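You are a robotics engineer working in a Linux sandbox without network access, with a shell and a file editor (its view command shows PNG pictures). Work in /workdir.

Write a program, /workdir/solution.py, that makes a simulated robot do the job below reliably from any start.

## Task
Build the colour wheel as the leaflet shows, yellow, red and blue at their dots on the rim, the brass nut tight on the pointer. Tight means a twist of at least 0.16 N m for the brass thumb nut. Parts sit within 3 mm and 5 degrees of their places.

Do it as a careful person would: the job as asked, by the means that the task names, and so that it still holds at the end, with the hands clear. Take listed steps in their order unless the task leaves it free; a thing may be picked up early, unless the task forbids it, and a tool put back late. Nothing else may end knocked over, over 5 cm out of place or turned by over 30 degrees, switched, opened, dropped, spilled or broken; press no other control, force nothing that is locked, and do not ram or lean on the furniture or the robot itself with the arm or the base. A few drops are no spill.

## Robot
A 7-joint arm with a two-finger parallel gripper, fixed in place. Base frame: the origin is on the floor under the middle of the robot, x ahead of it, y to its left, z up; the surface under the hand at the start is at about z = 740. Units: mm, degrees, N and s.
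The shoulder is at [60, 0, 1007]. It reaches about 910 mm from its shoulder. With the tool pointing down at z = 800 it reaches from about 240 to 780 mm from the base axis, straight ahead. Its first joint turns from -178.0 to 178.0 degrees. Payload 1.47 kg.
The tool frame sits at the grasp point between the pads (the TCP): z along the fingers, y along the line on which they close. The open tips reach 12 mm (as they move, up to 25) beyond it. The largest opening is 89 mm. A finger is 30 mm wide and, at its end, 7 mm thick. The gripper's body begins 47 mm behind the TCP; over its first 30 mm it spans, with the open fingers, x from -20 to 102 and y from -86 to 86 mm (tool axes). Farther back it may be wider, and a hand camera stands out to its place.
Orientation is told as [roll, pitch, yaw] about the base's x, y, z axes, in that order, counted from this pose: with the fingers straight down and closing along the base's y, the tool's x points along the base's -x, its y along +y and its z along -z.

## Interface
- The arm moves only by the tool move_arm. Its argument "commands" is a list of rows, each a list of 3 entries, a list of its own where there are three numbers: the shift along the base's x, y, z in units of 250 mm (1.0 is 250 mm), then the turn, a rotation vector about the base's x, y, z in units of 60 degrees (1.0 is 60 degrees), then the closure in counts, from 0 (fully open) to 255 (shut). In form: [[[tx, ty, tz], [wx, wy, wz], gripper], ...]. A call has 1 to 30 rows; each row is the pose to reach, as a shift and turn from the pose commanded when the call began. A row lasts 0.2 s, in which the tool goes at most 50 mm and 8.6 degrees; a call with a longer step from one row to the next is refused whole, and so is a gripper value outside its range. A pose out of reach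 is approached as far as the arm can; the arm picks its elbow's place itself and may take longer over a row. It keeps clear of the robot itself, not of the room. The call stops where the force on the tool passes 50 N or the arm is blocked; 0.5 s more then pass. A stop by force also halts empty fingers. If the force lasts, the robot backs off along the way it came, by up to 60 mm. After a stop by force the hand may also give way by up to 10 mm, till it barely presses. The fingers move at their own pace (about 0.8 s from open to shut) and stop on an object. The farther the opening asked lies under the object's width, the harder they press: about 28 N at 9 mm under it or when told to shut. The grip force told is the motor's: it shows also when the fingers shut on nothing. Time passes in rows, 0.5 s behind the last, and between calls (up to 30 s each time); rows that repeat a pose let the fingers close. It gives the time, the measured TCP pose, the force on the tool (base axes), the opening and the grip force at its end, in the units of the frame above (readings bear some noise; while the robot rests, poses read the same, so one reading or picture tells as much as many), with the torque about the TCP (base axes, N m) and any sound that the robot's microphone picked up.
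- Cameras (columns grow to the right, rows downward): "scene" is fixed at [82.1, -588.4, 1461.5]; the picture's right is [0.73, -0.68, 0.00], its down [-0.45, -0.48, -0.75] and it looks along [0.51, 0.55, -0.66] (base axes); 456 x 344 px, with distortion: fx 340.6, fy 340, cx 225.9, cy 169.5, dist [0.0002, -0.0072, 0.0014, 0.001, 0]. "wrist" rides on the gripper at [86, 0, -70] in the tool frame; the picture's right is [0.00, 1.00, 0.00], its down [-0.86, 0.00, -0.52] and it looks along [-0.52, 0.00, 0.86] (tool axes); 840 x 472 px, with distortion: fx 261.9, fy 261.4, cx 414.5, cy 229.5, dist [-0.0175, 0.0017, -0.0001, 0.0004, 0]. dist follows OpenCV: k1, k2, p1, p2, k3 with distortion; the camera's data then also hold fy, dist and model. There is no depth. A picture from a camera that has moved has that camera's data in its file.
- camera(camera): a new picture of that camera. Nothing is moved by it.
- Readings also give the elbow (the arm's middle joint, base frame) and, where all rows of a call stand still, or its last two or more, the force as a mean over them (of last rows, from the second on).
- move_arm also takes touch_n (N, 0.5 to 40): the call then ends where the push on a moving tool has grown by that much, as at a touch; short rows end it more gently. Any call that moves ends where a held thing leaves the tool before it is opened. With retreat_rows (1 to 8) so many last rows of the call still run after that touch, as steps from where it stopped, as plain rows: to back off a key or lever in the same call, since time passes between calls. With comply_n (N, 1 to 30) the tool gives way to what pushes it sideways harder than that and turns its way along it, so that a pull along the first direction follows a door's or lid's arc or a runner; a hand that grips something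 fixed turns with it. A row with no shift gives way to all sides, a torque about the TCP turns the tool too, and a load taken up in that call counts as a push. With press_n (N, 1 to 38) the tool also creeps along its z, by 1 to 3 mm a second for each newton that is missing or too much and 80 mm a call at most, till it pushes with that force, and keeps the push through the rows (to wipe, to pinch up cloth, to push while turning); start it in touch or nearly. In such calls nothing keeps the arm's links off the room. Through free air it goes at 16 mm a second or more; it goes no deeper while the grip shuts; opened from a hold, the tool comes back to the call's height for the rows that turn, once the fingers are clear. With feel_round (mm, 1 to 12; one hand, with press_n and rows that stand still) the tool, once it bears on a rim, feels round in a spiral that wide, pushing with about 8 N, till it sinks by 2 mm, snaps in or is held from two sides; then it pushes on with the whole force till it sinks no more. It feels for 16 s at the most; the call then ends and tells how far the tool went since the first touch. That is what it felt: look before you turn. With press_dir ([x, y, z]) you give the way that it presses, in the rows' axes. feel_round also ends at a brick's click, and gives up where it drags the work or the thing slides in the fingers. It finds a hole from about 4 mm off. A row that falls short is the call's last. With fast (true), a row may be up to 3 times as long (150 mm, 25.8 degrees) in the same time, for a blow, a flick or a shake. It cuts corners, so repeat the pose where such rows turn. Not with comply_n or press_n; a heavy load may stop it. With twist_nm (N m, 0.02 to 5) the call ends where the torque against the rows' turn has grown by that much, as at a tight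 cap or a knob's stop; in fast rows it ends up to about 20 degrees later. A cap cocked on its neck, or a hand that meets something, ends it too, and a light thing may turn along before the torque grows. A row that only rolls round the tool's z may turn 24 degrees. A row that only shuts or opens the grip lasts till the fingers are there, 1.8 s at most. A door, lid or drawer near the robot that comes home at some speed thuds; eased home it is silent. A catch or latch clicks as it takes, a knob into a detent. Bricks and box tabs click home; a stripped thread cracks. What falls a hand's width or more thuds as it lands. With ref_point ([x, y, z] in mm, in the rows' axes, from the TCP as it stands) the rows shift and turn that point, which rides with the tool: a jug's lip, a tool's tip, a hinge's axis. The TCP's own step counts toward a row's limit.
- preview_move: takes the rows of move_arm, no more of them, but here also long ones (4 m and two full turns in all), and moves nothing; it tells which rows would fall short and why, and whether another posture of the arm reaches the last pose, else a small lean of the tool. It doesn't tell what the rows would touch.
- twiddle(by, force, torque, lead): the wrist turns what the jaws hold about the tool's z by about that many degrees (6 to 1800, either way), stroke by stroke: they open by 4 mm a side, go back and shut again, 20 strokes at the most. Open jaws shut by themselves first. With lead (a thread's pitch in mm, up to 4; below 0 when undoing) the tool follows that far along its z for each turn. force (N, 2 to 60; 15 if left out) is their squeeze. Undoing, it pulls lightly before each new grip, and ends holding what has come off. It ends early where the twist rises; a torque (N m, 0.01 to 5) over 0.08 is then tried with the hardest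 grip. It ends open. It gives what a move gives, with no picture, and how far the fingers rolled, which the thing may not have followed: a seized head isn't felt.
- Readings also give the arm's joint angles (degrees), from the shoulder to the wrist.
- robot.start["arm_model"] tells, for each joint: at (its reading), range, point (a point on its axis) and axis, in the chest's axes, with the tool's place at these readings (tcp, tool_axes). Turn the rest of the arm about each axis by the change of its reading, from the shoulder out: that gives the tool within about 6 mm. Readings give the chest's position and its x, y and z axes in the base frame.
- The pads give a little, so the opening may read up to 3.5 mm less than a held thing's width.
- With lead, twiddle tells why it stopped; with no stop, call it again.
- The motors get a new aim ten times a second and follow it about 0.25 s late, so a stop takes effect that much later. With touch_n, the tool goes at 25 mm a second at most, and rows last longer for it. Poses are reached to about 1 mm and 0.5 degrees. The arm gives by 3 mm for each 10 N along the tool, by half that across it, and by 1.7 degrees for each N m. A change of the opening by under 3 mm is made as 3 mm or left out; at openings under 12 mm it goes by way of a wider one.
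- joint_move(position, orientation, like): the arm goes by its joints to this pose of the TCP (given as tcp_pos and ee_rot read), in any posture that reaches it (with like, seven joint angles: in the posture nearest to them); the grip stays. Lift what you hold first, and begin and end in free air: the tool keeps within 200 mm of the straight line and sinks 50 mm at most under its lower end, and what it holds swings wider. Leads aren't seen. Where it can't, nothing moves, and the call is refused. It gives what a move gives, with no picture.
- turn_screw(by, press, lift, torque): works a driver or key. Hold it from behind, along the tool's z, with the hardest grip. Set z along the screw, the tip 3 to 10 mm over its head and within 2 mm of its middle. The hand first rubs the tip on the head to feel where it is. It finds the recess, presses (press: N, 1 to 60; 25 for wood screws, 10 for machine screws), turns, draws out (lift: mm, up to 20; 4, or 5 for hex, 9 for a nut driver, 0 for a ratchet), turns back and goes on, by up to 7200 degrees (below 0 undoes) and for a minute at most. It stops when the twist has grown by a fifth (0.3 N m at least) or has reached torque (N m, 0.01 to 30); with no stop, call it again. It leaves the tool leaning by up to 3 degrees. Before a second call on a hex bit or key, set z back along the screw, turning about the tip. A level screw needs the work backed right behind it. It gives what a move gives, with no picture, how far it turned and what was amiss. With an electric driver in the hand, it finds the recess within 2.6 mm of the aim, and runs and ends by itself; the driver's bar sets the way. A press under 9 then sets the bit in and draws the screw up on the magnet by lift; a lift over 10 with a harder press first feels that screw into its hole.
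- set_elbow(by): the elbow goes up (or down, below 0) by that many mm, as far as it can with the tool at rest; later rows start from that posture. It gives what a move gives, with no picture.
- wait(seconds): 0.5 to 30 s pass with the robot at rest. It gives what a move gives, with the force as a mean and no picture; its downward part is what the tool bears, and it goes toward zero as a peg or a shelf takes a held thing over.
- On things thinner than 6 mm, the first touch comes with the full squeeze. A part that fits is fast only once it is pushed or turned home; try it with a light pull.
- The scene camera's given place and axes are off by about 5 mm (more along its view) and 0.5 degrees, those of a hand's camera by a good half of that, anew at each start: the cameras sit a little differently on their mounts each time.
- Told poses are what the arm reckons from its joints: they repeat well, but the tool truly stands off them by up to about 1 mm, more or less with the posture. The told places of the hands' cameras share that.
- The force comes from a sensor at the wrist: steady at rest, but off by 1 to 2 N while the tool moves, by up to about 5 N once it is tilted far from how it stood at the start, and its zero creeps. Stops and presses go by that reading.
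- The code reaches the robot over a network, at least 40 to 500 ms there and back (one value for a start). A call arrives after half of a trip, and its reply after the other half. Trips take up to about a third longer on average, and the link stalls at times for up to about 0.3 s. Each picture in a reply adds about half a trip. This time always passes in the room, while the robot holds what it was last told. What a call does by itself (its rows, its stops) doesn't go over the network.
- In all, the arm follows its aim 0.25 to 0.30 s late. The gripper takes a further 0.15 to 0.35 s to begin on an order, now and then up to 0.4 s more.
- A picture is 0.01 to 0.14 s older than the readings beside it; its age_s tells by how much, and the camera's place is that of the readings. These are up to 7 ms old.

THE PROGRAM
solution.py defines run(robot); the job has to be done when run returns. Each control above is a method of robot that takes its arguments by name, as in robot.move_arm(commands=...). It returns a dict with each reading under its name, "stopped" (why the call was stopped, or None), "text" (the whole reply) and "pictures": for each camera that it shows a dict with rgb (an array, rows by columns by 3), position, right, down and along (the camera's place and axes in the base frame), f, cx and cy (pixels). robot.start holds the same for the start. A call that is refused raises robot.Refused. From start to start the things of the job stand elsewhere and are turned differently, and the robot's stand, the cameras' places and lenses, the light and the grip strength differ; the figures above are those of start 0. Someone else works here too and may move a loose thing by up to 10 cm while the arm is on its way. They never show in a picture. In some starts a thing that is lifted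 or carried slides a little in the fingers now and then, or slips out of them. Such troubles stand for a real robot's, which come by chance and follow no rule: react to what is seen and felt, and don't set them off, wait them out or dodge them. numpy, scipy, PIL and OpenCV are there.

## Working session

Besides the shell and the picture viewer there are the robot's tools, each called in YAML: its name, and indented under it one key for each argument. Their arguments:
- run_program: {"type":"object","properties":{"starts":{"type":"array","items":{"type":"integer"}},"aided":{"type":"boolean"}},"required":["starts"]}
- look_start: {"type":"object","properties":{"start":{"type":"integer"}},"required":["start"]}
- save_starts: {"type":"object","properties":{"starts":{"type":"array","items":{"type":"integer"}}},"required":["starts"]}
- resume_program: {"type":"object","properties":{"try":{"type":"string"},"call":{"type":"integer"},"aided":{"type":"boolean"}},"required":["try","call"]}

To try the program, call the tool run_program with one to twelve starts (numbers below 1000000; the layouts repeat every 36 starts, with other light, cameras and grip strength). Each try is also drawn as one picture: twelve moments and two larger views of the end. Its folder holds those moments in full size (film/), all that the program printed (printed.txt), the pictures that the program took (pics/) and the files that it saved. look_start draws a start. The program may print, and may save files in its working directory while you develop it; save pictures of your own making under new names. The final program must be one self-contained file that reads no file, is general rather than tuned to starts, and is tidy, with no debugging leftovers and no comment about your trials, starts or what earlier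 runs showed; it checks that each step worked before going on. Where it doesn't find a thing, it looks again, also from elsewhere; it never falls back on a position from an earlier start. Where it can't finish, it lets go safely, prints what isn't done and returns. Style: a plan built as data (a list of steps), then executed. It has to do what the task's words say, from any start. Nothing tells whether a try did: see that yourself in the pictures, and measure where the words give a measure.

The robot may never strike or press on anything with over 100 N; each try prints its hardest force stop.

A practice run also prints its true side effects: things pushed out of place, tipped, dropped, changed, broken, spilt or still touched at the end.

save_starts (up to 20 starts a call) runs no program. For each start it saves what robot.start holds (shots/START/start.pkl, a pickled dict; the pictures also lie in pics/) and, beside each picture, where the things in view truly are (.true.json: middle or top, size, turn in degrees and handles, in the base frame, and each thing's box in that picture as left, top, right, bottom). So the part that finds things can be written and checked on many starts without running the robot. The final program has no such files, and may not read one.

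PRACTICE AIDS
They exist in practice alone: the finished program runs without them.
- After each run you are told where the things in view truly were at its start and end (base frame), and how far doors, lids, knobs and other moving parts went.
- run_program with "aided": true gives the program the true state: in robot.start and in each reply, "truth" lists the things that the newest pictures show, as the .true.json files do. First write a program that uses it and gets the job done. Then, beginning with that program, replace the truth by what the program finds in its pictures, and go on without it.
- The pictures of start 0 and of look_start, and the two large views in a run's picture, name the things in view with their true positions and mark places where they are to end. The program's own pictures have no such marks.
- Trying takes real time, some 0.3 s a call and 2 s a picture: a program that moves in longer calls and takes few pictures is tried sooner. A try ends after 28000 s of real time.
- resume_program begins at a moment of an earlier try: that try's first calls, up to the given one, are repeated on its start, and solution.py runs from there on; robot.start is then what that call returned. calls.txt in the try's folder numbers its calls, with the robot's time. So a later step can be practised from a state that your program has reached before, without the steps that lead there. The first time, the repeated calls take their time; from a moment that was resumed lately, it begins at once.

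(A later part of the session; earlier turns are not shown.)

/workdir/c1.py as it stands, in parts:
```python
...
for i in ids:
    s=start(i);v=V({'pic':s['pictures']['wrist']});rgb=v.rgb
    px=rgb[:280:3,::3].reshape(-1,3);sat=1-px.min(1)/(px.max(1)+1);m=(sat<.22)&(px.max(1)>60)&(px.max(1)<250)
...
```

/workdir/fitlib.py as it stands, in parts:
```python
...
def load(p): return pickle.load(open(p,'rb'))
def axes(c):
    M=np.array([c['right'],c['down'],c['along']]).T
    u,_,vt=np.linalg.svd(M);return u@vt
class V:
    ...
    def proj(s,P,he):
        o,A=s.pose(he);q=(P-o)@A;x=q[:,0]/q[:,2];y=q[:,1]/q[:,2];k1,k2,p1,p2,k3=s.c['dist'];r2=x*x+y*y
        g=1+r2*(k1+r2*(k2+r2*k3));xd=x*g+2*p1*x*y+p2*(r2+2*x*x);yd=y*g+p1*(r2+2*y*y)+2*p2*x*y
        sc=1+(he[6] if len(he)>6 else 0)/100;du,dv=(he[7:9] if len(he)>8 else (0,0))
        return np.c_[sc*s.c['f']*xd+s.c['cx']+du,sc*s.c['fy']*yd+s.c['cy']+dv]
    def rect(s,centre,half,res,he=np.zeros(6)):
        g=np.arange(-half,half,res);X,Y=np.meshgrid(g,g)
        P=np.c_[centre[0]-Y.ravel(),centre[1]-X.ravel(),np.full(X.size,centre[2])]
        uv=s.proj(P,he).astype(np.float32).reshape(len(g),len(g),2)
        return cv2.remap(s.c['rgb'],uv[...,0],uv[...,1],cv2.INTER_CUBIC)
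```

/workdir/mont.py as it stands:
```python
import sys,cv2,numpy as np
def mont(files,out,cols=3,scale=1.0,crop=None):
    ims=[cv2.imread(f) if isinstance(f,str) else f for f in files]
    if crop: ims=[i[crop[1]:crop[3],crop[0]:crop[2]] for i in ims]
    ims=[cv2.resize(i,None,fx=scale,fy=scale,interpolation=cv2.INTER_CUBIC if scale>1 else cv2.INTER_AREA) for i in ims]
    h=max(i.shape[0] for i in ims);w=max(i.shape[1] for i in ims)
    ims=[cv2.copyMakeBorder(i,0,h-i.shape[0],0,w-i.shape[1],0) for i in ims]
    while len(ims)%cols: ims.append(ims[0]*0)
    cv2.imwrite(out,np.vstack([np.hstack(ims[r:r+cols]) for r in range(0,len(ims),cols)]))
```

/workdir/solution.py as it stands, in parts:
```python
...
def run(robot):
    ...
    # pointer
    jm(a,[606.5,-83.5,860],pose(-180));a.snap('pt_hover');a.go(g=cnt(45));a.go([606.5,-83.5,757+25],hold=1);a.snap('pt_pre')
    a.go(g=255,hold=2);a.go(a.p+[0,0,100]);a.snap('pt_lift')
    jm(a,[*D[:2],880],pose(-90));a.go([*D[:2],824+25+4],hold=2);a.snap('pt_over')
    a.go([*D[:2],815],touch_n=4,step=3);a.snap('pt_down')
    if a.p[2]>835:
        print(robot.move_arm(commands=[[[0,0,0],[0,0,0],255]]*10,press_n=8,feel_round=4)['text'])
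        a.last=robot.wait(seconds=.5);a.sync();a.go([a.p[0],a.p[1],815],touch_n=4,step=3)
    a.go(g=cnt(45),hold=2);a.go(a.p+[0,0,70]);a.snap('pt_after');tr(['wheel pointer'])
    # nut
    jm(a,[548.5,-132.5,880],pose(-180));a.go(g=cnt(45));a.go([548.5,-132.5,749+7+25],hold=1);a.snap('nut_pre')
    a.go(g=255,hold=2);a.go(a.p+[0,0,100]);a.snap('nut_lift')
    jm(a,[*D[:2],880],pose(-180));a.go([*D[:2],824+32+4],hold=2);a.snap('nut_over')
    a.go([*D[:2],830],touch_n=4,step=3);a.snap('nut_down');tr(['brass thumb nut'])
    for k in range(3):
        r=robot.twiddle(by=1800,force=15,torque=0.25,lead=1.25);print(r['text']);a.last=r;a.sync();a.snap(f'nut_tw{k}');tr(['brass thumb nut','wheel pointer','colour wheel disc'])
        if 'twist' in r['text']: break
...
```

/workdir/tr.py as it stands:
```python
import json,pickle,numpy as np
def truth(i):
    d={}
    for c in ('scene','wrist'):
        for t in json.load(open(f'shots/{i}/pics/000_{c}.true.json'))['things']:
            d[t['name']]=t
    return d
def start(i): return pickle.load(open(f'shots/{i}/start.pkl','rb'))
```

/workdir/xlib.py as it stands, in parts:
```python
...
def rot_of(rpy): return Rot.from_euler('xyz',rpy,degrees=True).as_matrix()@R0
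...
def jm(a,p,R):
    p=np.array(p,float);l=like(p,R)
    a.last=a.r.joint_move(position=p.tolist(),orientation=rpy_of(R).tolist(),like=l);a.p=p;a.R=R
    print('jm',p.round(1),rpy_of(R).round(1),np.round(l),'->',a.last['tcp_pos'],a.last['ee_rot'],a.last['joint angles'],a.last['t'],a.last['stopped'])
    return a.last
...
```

View /workdir/v/a.png

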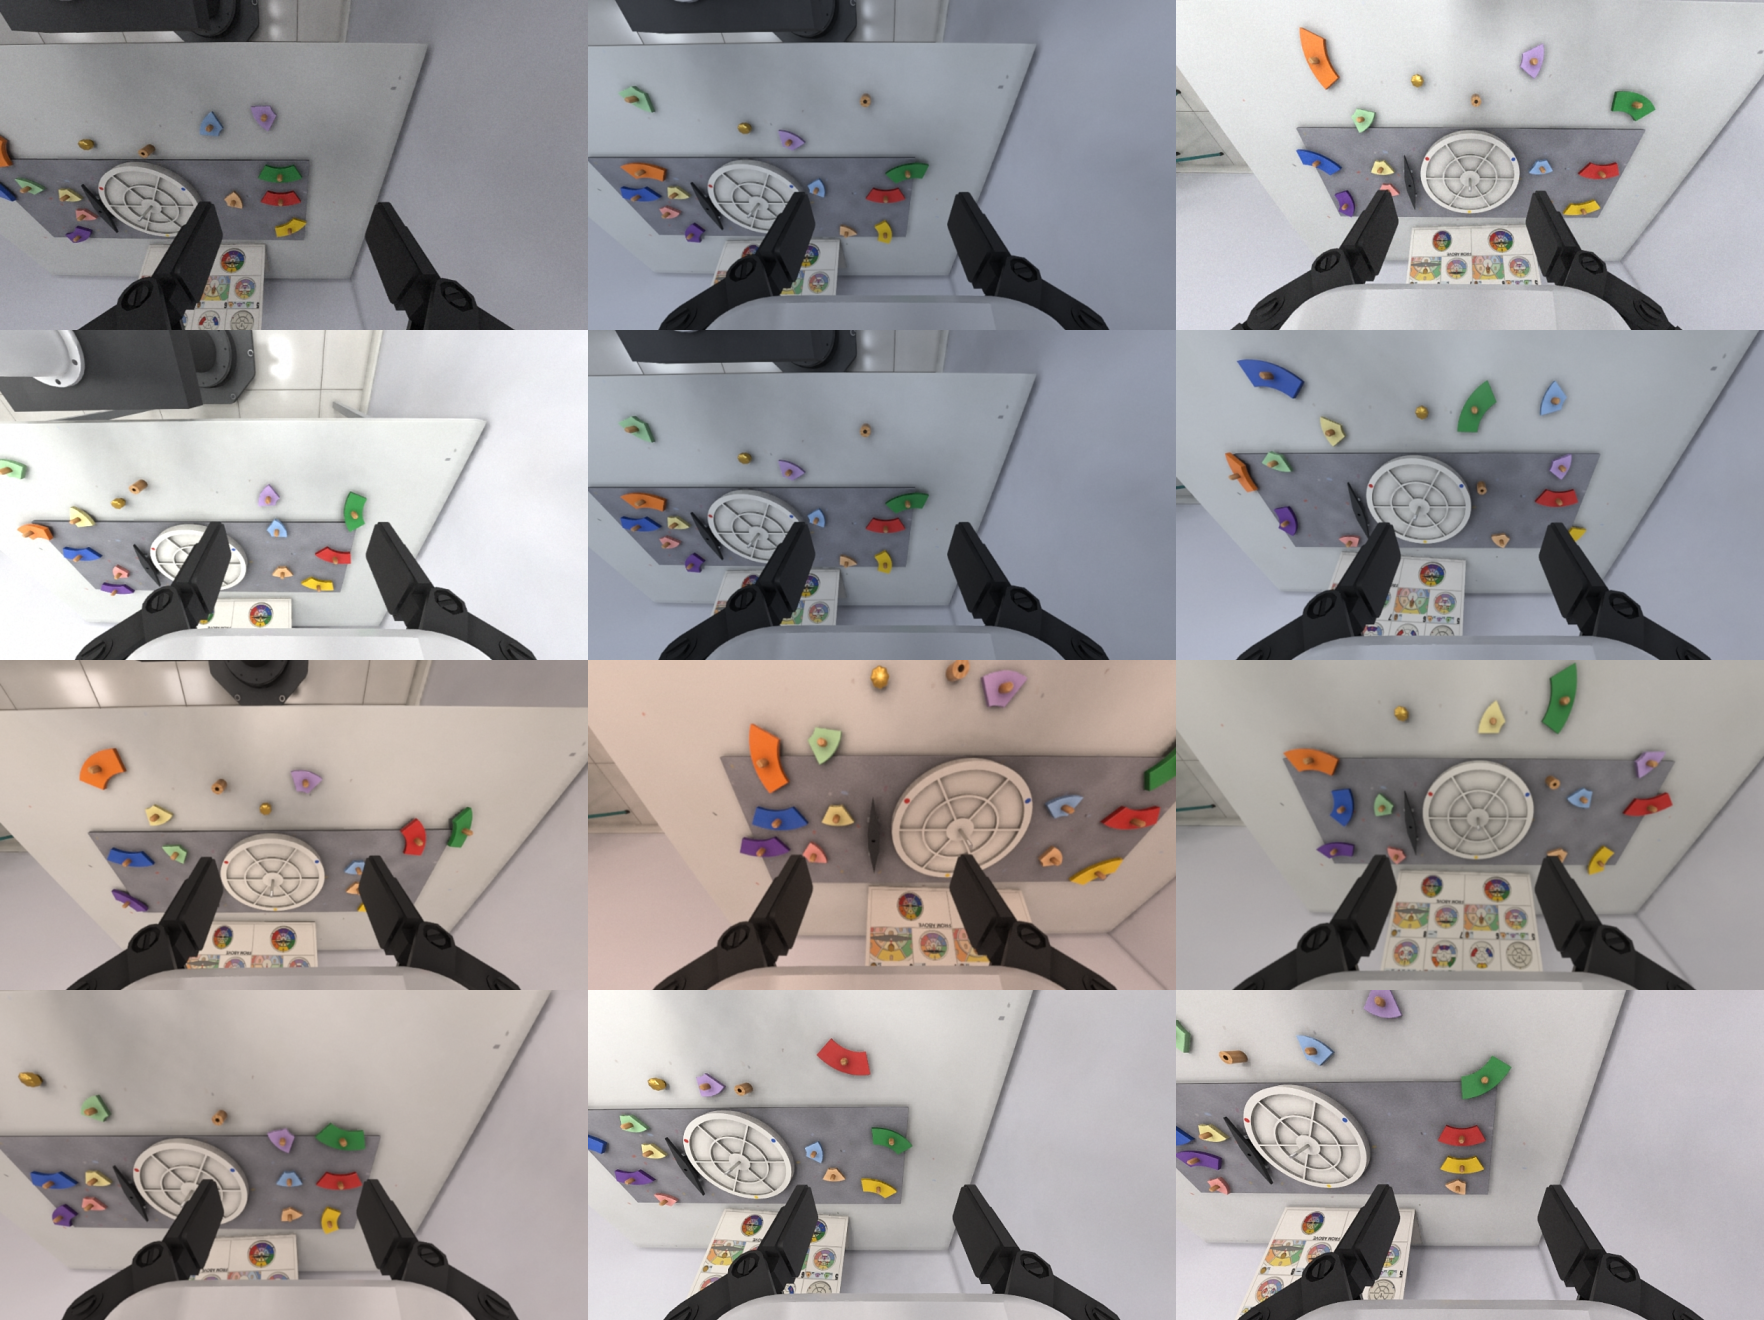

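```bash
cd /workdir; cat > c2.py <<'E'
from tr import *;from fitlib import *;import os
from mont import mont
np.set_printoptions(suppress=True,precision=2,linewidth=170)
ids=sorted(int(x) for x in os.listdir('shots'));L=[];ims=[];rel=[]
for i in ids:
    s=start(i);c=s['pictures']['wrist'];R=rot_of(s['ee_rot']);A=R.T@axes(c)
    L.append([*(R.T@(c['position']-np.array(s['tcp_pos']))),np.degrees(np.arcsin(-A[0,2])),np.degrees(np.arcsin(A[1,2])),np.degrees(np.arcsin(A[1,1])),c['f'],c['fy'],c['cx'],c['cy'],*c['dist'][:2]])
    if i<36:
        T=truth(i);p=np.array(T['wheel pointer']['centre'])+[-32,173,0]
        rel+= [np.array(t['centre'])-p for t in T.values()]
        v=V({'pic':s['pictures']['scene']});im=v.rect([p[0]+50,p[1],740],800,4)[75:325,:,::-1].copy()
        for x in (200,250,300): cv2.line(im,(0,int((850-x)/4)-75),(400,int((850-x)/4)-75),(0,0,255),1)
        for y in (600,700): cv2.line(im,(int((800-y)/4),0),(int((800-y)/4),400),(255,0,0),1)
        cv2.putText(im,str(i),(350,20),0,.6,(0,0,0),2);ims.append(im)
L=np.array(L);print(L.min(0));print(L.max(0));print(L[:12]);rel=np.array(rel);print(rel.min(0),rel.max(0))
mont(ims[:24],'v/a.png',4,1.1)
E
python3 c2.py
```

```text
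[ 85.1   -1.2  -69.95  31.01  -0.09  -0.12 261.9  261.4  414.5  229.5   -0.02   0.  ]
[ 87.32   1.3  -68.95  31.26   0.1    0.14 261.9  261.4  414.5  229.5   -0.02   0.  ]
[[ 87.18   0.23 -69.35  31.22  -0.07   0.01 261.9  261.4  414.5  229.5   -0.02   0.  ]
 [ 87.3   -0.35 -69.5   31.15  -0.05   0.04 261.9  261.4  414.5  229.5   -0.02   0.  ]
 [ 86.57   1.3  -69.55  31.13  -0.01   0.03 261.9  261.4  414.5  229.5   -0.02   0.  ]
 [ 85.7   -0.8  -69.4   31.17   0.06  -0.03 261.9  261.4  414.5  229.5   -0.02   0.  ]
 [ 86.8   -0.65 -69.6   31.08   0.03   0.1  261.9  261.4  414.5  229.5   -0.02   0.  ]
 [ 85.1    0.6  -69.2   31.09   0.     0.05 261.9  261.4  414.5  229.5   -0.02   0.  ]
 [ 87.32   0.7  -69.25  31.15  -0.09  -0.05 261.9  261.4  414.5  229.5   -0.02   0.  ]
 [ 86.58   0.77 -69.45  31.13  -0.04  -0.12 261.9  261.4  414.5  229.5   -0.02   0.  ]
 [ 86.7   -0.7  -69.5   31.16   0.02  -0.03 261.9  261.4  414.5  229.5   -0.02   0.  ]
 [ 85.3   -0.6  -69.7   31.19  -0.01   0.09 261.9  261.4  414.5  229.5   -0.02   0.  ]
 [ 85.6    0.15 -69.4   31.15  -0.05   0.   261.9  261.4  414.5  229.5   -0.02   0.  ]
 [ 87.2   -0.28 -69.3   31.19  -0.05   0.14 261.9  261.4  414.5  229.5   -0.02   0.  ]]
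[-314. -453.  -11.] [170. 450.  25.]
```

View /workdir/v/a.png

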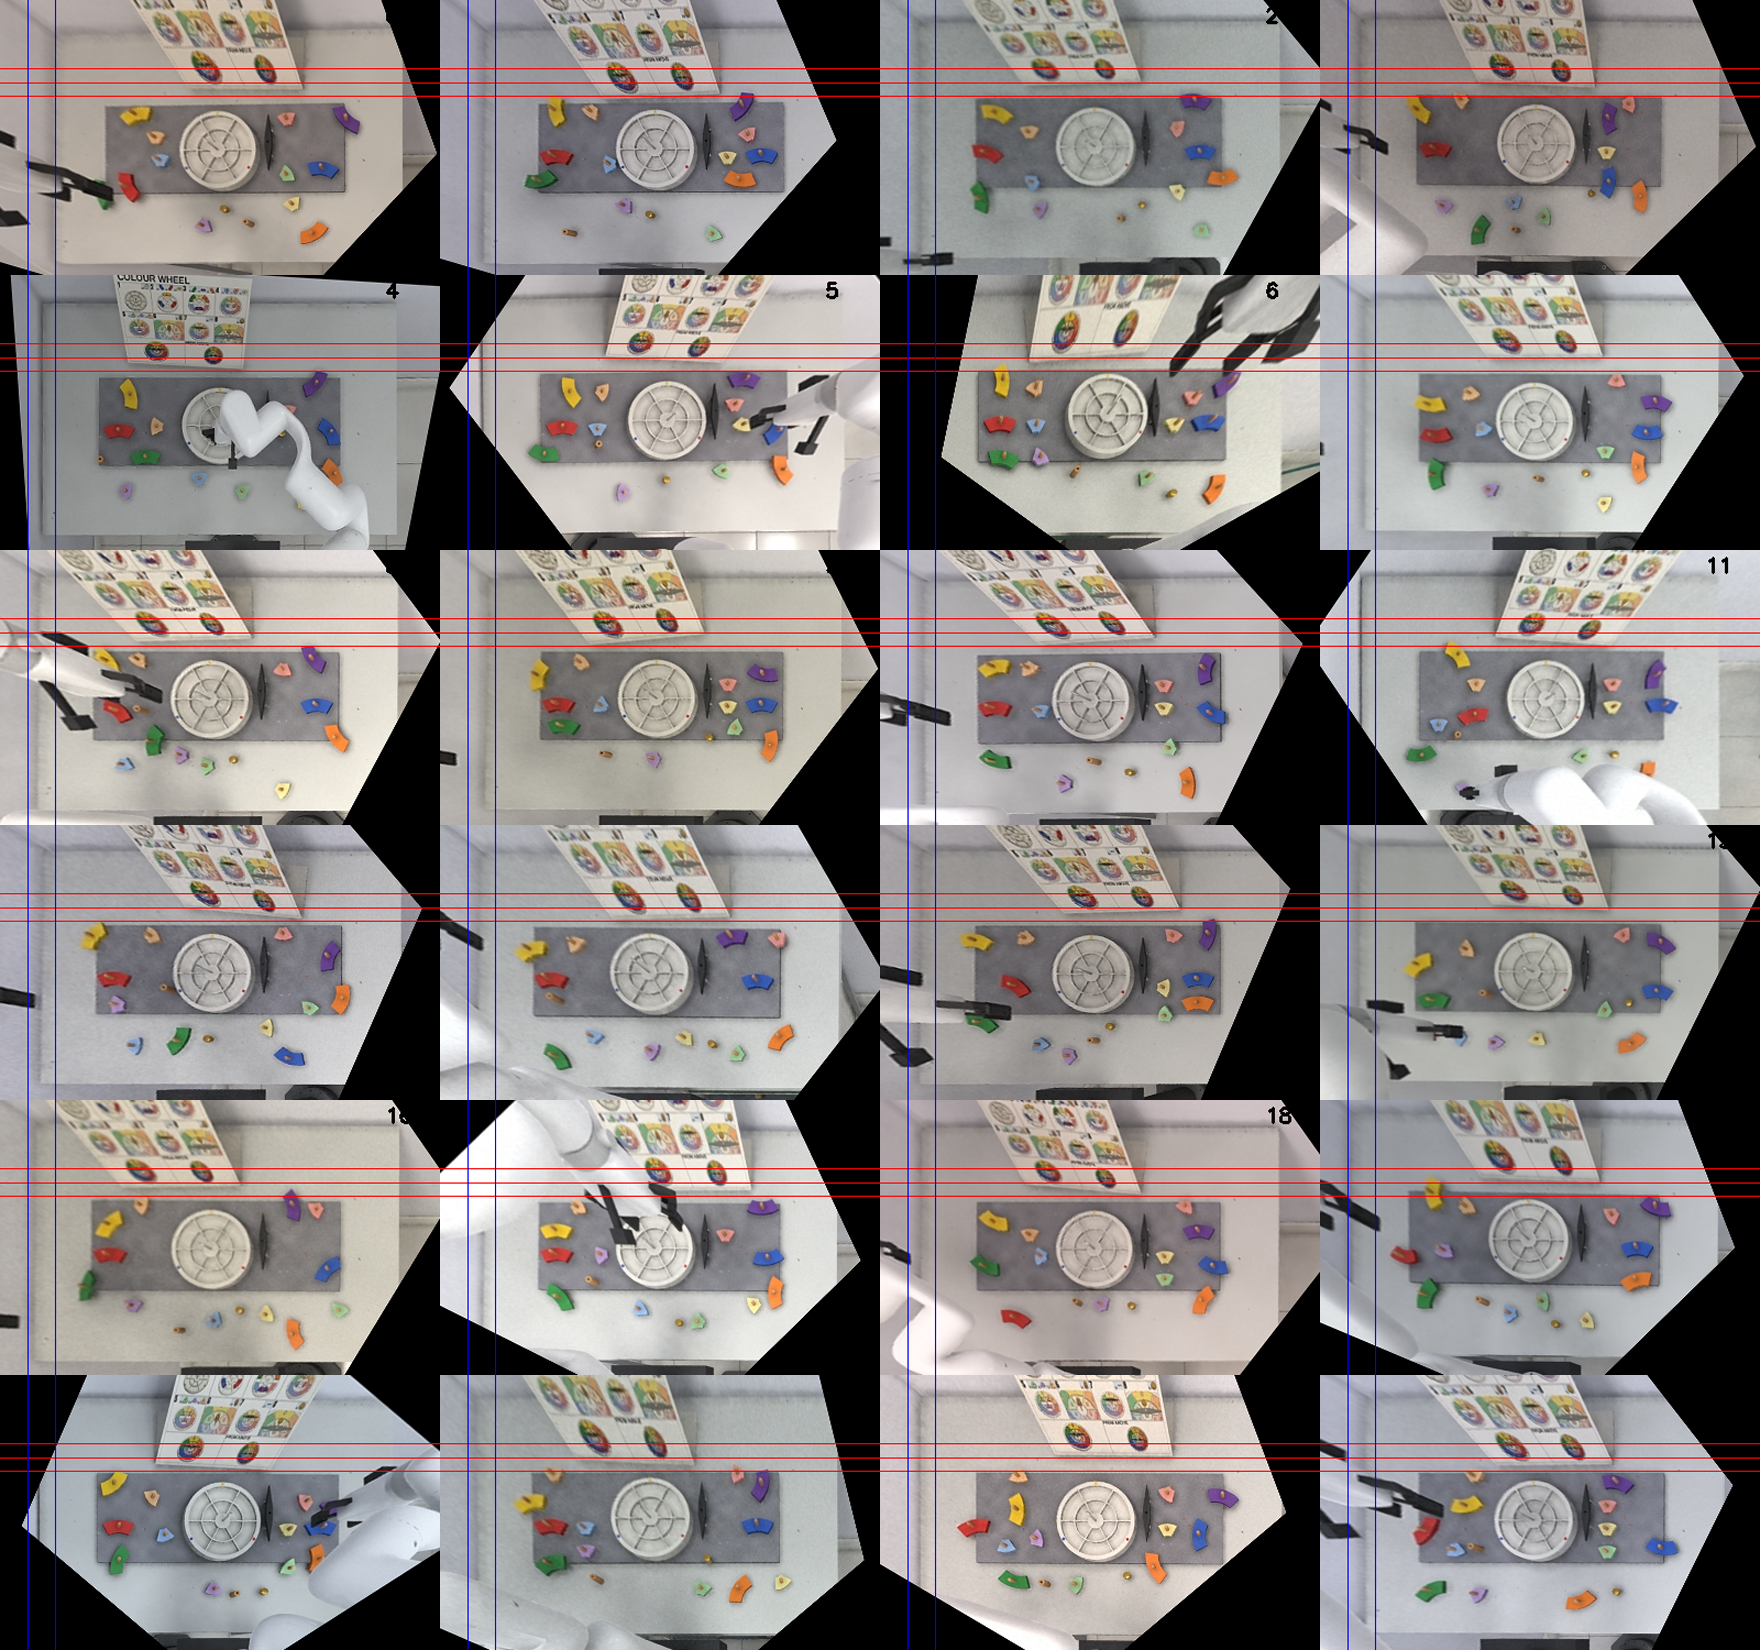

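```bash
cd /workdir; cat > c3.py <<'E'
from tr import *;from fitlib import *;import os,glob
np.set_printoptions(suppress=True,precision=2,linewidth=170)
for f in sorted(glob.glob('runs/006_start4/*.pkl'),key=os.path.getmtime)+sorted(glob.glob('runs/005_start4/g*.pkl')):
    d=load(f);c=d['pic'];R=rot_of(d['rot']);A=axes(c)
    M=np.array([[0,-.8559,-.5172],[1,0,0],[0,-.5172,.8559]]);Rc=A@M.T
    t=np.array(c['position'])-Rc@[86.3,0,-69.5]
    print(f[-14:],np.array(d['tcp']),t-d['tcp'],Rot.from_matrix(Rc@R.T).as_rotvec(degrees=True),c['age_s'])
for i in range(12):
    s=start(i);c=s['pictures']['wrist'];R=rot_of(s['ee_rot']);A=axes(c);Rc=A@M.T
    t=np.array(c['position'])-Rc@[86.3,0,-69.5];print(i,t-s['tcp_pos'],t-np.array(s['arm_model']['tcp'])-[0,0,1007])
E
python3 c3.py
```

```text
rt4/lg_pre.pkl [467.  358.5 785.4] [-0.13 -0.68  0.06] [-0.06  0.08  0.11] 0.053
t4/lg_grip.pkl [467.  358.5 785.4] [-0.14 -0.67 -0.05] [-0.05  0.08  0.1 ] 0.041
t4/lg_lift.pkl [466.5 357.8 874.8] [ 0.05 -0.01  0.78] [-0.02 -0.01  0.08] 0.039
art4/lg_jm.pkl [623.5 173.8 880.1] [-0.37 -0.91  0.02] [-0.05 -0.01  0.39] 0.038
t4/lg_over.pkl [623.5 174.1 816.1] [-0.32 -0.57 -0.16] [-0.    0.04  0.09] 0.035
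t4/lg_down.pkl [623.8 174.7 801.2] [-0.29 -0.74  0.38] [0.01 0.11 0.1 ] 0.028
4/lg_after.pkl [623.3 173.4 870.8] [-0.03 -0.41  0.55] [-0.   -0.03  0.06] 0.031
rt4/pb_pre.pkl [388.2 163.7 776. ] [-0.57 -1.09  0.36] [0.   0.01 0.07] 0.043
t4/pb_grip.pkl [388.5 163.7 776.2] [-0.55 -1.07  0.32] [-0.03  0.08  0.06] 0.031
t4/pb_lift.pkl [389.1 163.5 866.7] [-0.03 -0.96  0.3 ] [-0.03  0.06  0.06] 0.052
art4/pb_jm.pkl [550.1 132.2 879.9] [-0.66 -0.68 -0.06] [-0.05  0.04  0.03] 0.028
t4/pb_over.pkl [549.9 132.1 815.8] [-0.17 -0.74  0.27] [-0.06  0.03  0.1 ] 0.049
t4/pb_down.pkl [550.2 131.9 801.2] [-0.37 -0.74 -0.14] [0.01 0.1  0.07] 0.045
4/pb_after.pkl [549.4 132.1 871.1] [ 0.03 -0.96  0.42] [0.04 0.04 0.11] 0.048
4/sl_hover.pkl [453.  516.9 860.2] [-0.18 -1.03 -0.13] [-0.04  0.07  0.05] 0.024
rt4/sl_pre.pkl [453.1 517.  785.9] [-0.36 -1.11  0.24] [-0.02  0.01  0.07] 0.036
t4/sl_lift.pkl [452.8 516.4 885.4] [-0.15 -0.63  0.64] [-0.03  0.01  0.07] 0.048
t4/sl_over.pkl [574.3  89.2 865.1] [-0.18 -1.08 -0.02] [-0.01  0.02  0.07] 0.027
t4/sl_down.pkl [574.6  89.4 860.3] [-0.27 -1.07  0.15] [-0.    0.    0.06] 0.045
4/sl_after.pkl [568.8  86.9 876.2] [-0.47 -0.84 -0.14] [-0.04  0.12  0.01] 0.033
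4/pt_hover.pkl [606.6 -83.6 860.6] [-0.3  -1.12 -0.1 ] [-0.07 -0.    0.04] 0.032
rt4/pt_pre.pkl [606.6 -83.4 781.7] [-0.85 -1.07 -0.24] [-0.07  0.04  0.07] 0.023
t4/pt_lift.pkl [606.  -83.3 881.4] [ 0.1  -1.13  0.7 ] [-0.01 -0.   -0.02] 0.036
t4/pt_over.pkl [574.7  89.2 852.5] [-0.46 -0.74  0.4 ] [0.03 0.07 0.08] 0.042
t4/pt_down.pkl [575.3  89.3 848.8] [-0.49 -1.02  0.37] [0.05 0.08 0.07] 0.023
4/pt_after.pkl [573.9  87.7 918.3] [ 0.09 -0.48  0.65] [0.   0.01 0.07] 0.022
t4/nut_pre.pkl [ 548.2 -133.   780.5] [-0.53 -0.84  0.41] [-0.04  0.04  0.03] 0.039
4/nut_lift.pkl [ 548.2 -132.4  880.9] [-0.42 -1.34  0.7 ] [-0.03  0.04  0.04] 0.027
4/nut_over.pkl [574.3  89.9 859.7] [-0.42 -0.94  0.29] [-0.04  0.03  0.02] 0.034
4/nut_down.pkl [574.5  89.8 856.1] [-0.71 -0.94 -0.02] [-0.05  0.02  0.02] 0.045
t4/nut_tw0.pkl [573.9  88.7 852.8] [-0.56 -0.95  0.3 ] [-0.    0.03  0.05] 0.023
t4/nut_tw1.pkl [573.9  88.7 852.9] [-0.57 -0.95  0.2 ] [-0.    0.04  0.05] 0.022
t4/nut_tw2.pkl [573.9  88.8 852.9] [-0.56 -1.05  0.2 ] [-0.01  0.03  0.05] 0.03
start4/end.pkl [573.5  88.3 933.3] [-0.56 -0.52  0.22] [-0.01  0.02  0.07] 0.045
_start4/g0.pkl [329.5 279.5 779.8] [-0.41 -0.92 -0.15] [-0.03  0.11  0.06] 0.048
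tart4/g120.pkl [329.5 279.6 779.9] [-0.19 -0.88  0.28] [-0.06  0.11  0.07] 0.05
tart4/g160.pkl [329.4 279.4 779.7] [-0.19 -0.74  0.25] [-0.04  0.1   0.06] 0.031
tart4/g190.pkl [329.5 279.9 780.2] [-0.42 -0.9   0.04] [-0.07  0.06  0.08] 0.035
tart4/g215.pkl [330.3 279.7 780.2] [-0.37 -0.69 -0.03] [-0.06  0.1   0.08] 0.032
tart4/g230.pkl [330.1 280.5 779.9] [-0.61 -0.78  0.82] [-0.05  0.06  0.08] 0.036
tart4/g255.pkl [329.6 280.  779.4] [-0.1  -1.01  0.62] [-0.06  0.06  0.11] 0.037
start4/g60.pkl [329.9 279.5 779.9] [-0.5  -0.73  0.16] [-0.04  0.11  0.06] 0.032
0 [-0.79  0.11 -0.04] [-0.89  0.11 -0.04]
1 [-0.99 -0.42  0.01] [-0.99 -0.42  0.01]
2 [-0.29  1.31  0.03] [-0.19  1.31  0.03]
3 [ 0.64 -0.71 -0.06] [ 0.84 -0.71  0.04]
4 [-0.58 -0.53 -0.  ] [-0.48 -0.53 -0.1 ]
5 [ 1.14  0.64 -0.38] [ 1.04  0.64 -0.38]
6 [-1.01  0.5  -0.24] [-0.81  0.4  -0.14]
7 [-0.29  0.61 -0.07] [-0.49  0.71 -0.07]
8 [-0.38 -0.68  0.02] [-0.38 -0.68  0.02]
9 [ 1.06 -0.56  0.27] [ 1.16 -0.56  0.17]
10 [ 0.71  0.06 -0.1 ] [ 0.81 -0.14 -0.1 ]
11 [-0.84 -0.28 -0.13] [-0.74 -0.28  0.07]
```

```bash
cd /workdir; cat > c4.py <<'E'
from fitlib import *
from mont import mont
he=np.array([-0.1,-2.14,1.11,0.03,0.12,-0.04])
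def plane(v,o,ex,ey,hx,hy,res,grid=10):
    gx=np.arange(-hx,hx,res);gy=np.arange(-hy,hy,res);X,Y=np.meshgrid(gx,gy)
    P=np.array(o)+X.reshape(-1,1)*ex+Y.reshape(-1,1)*ey;uv=v.proj(P,he).astype(np.float32).reshape(*X.shape,2)
    im=cv2.remap(v.c['rgb'],uv[...,0],uv[...,1],cv2.INTER_CUBIC)[:,:,::-1].copy()
    im=(255*(im/255.)**.55).astype(np.uint8)
    for x in np.arange(-hx,hx,grid):
        for y in np.arange(-hy,hy,grid): cv2.circle(im,(int((x+hx)/res),int((y+hy)/res)),2 if x*y==0 else 1,(0,0,255),-1)
    return im
d='runs/006_start4/'
v=V(load(d+'pt_hover.pkl'));a=plane(v,[606.5,-83.9,765],np.array([1,0,0]),np.array([0,1,0]),110,20,.125)
v=V(load('runs/004_start4/ptr0.pkl'));b=plane(v,[606.5,-83.9,765],np.array([1,0,0]),np.array([0,1,0]),110,20,.125)
fs=[]
for n in ('runs/005_start4/g160.pkl','runs/005_start4/g255.pkl'):
    v=V(load(n));M=np.array([[0,-.8559,-.5172],[1,0,0],[0,-.5172,.8559]]);R=v.A@M.T;t=v.o-R@[86.3,0,-69.5]
    fs.append(plane(v,t+R@[15,0,-20],R[:,1],R[:,2],70,50,.16))
mont([a,b],'v/t.png',1);top=cv2.imread('v/t.png');f=np.hstack(fs);f=cv2.resize(f,(top.shape[1],f.shape[0]))
cv2.imwrite('v/a.png',np.vstack([top,f]))
def cr(n,x,y,h=60): return cv2.resize(cv2.imread(n+'.png')[max(0,y-h):y+h,x-h:x+h],(480,480),interpolation=cv2.INTER_CUBIC)
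mont([cr(d+'nut_pre',414,290,50),cr(d+'nut_over',414,280,60),cr(d+'nut_tw0',414,180,130),cr(d+'end',414,180,90),cr(d+'sl_pre',414,290,50),cr(d+'sl_over',414,280,60),cr(d+'sl_after',414,230,50),cr(d+'pt_over',414,290,60)],'v/b.png',4)
E
python3 c4.py
```

```text
(no output)
```

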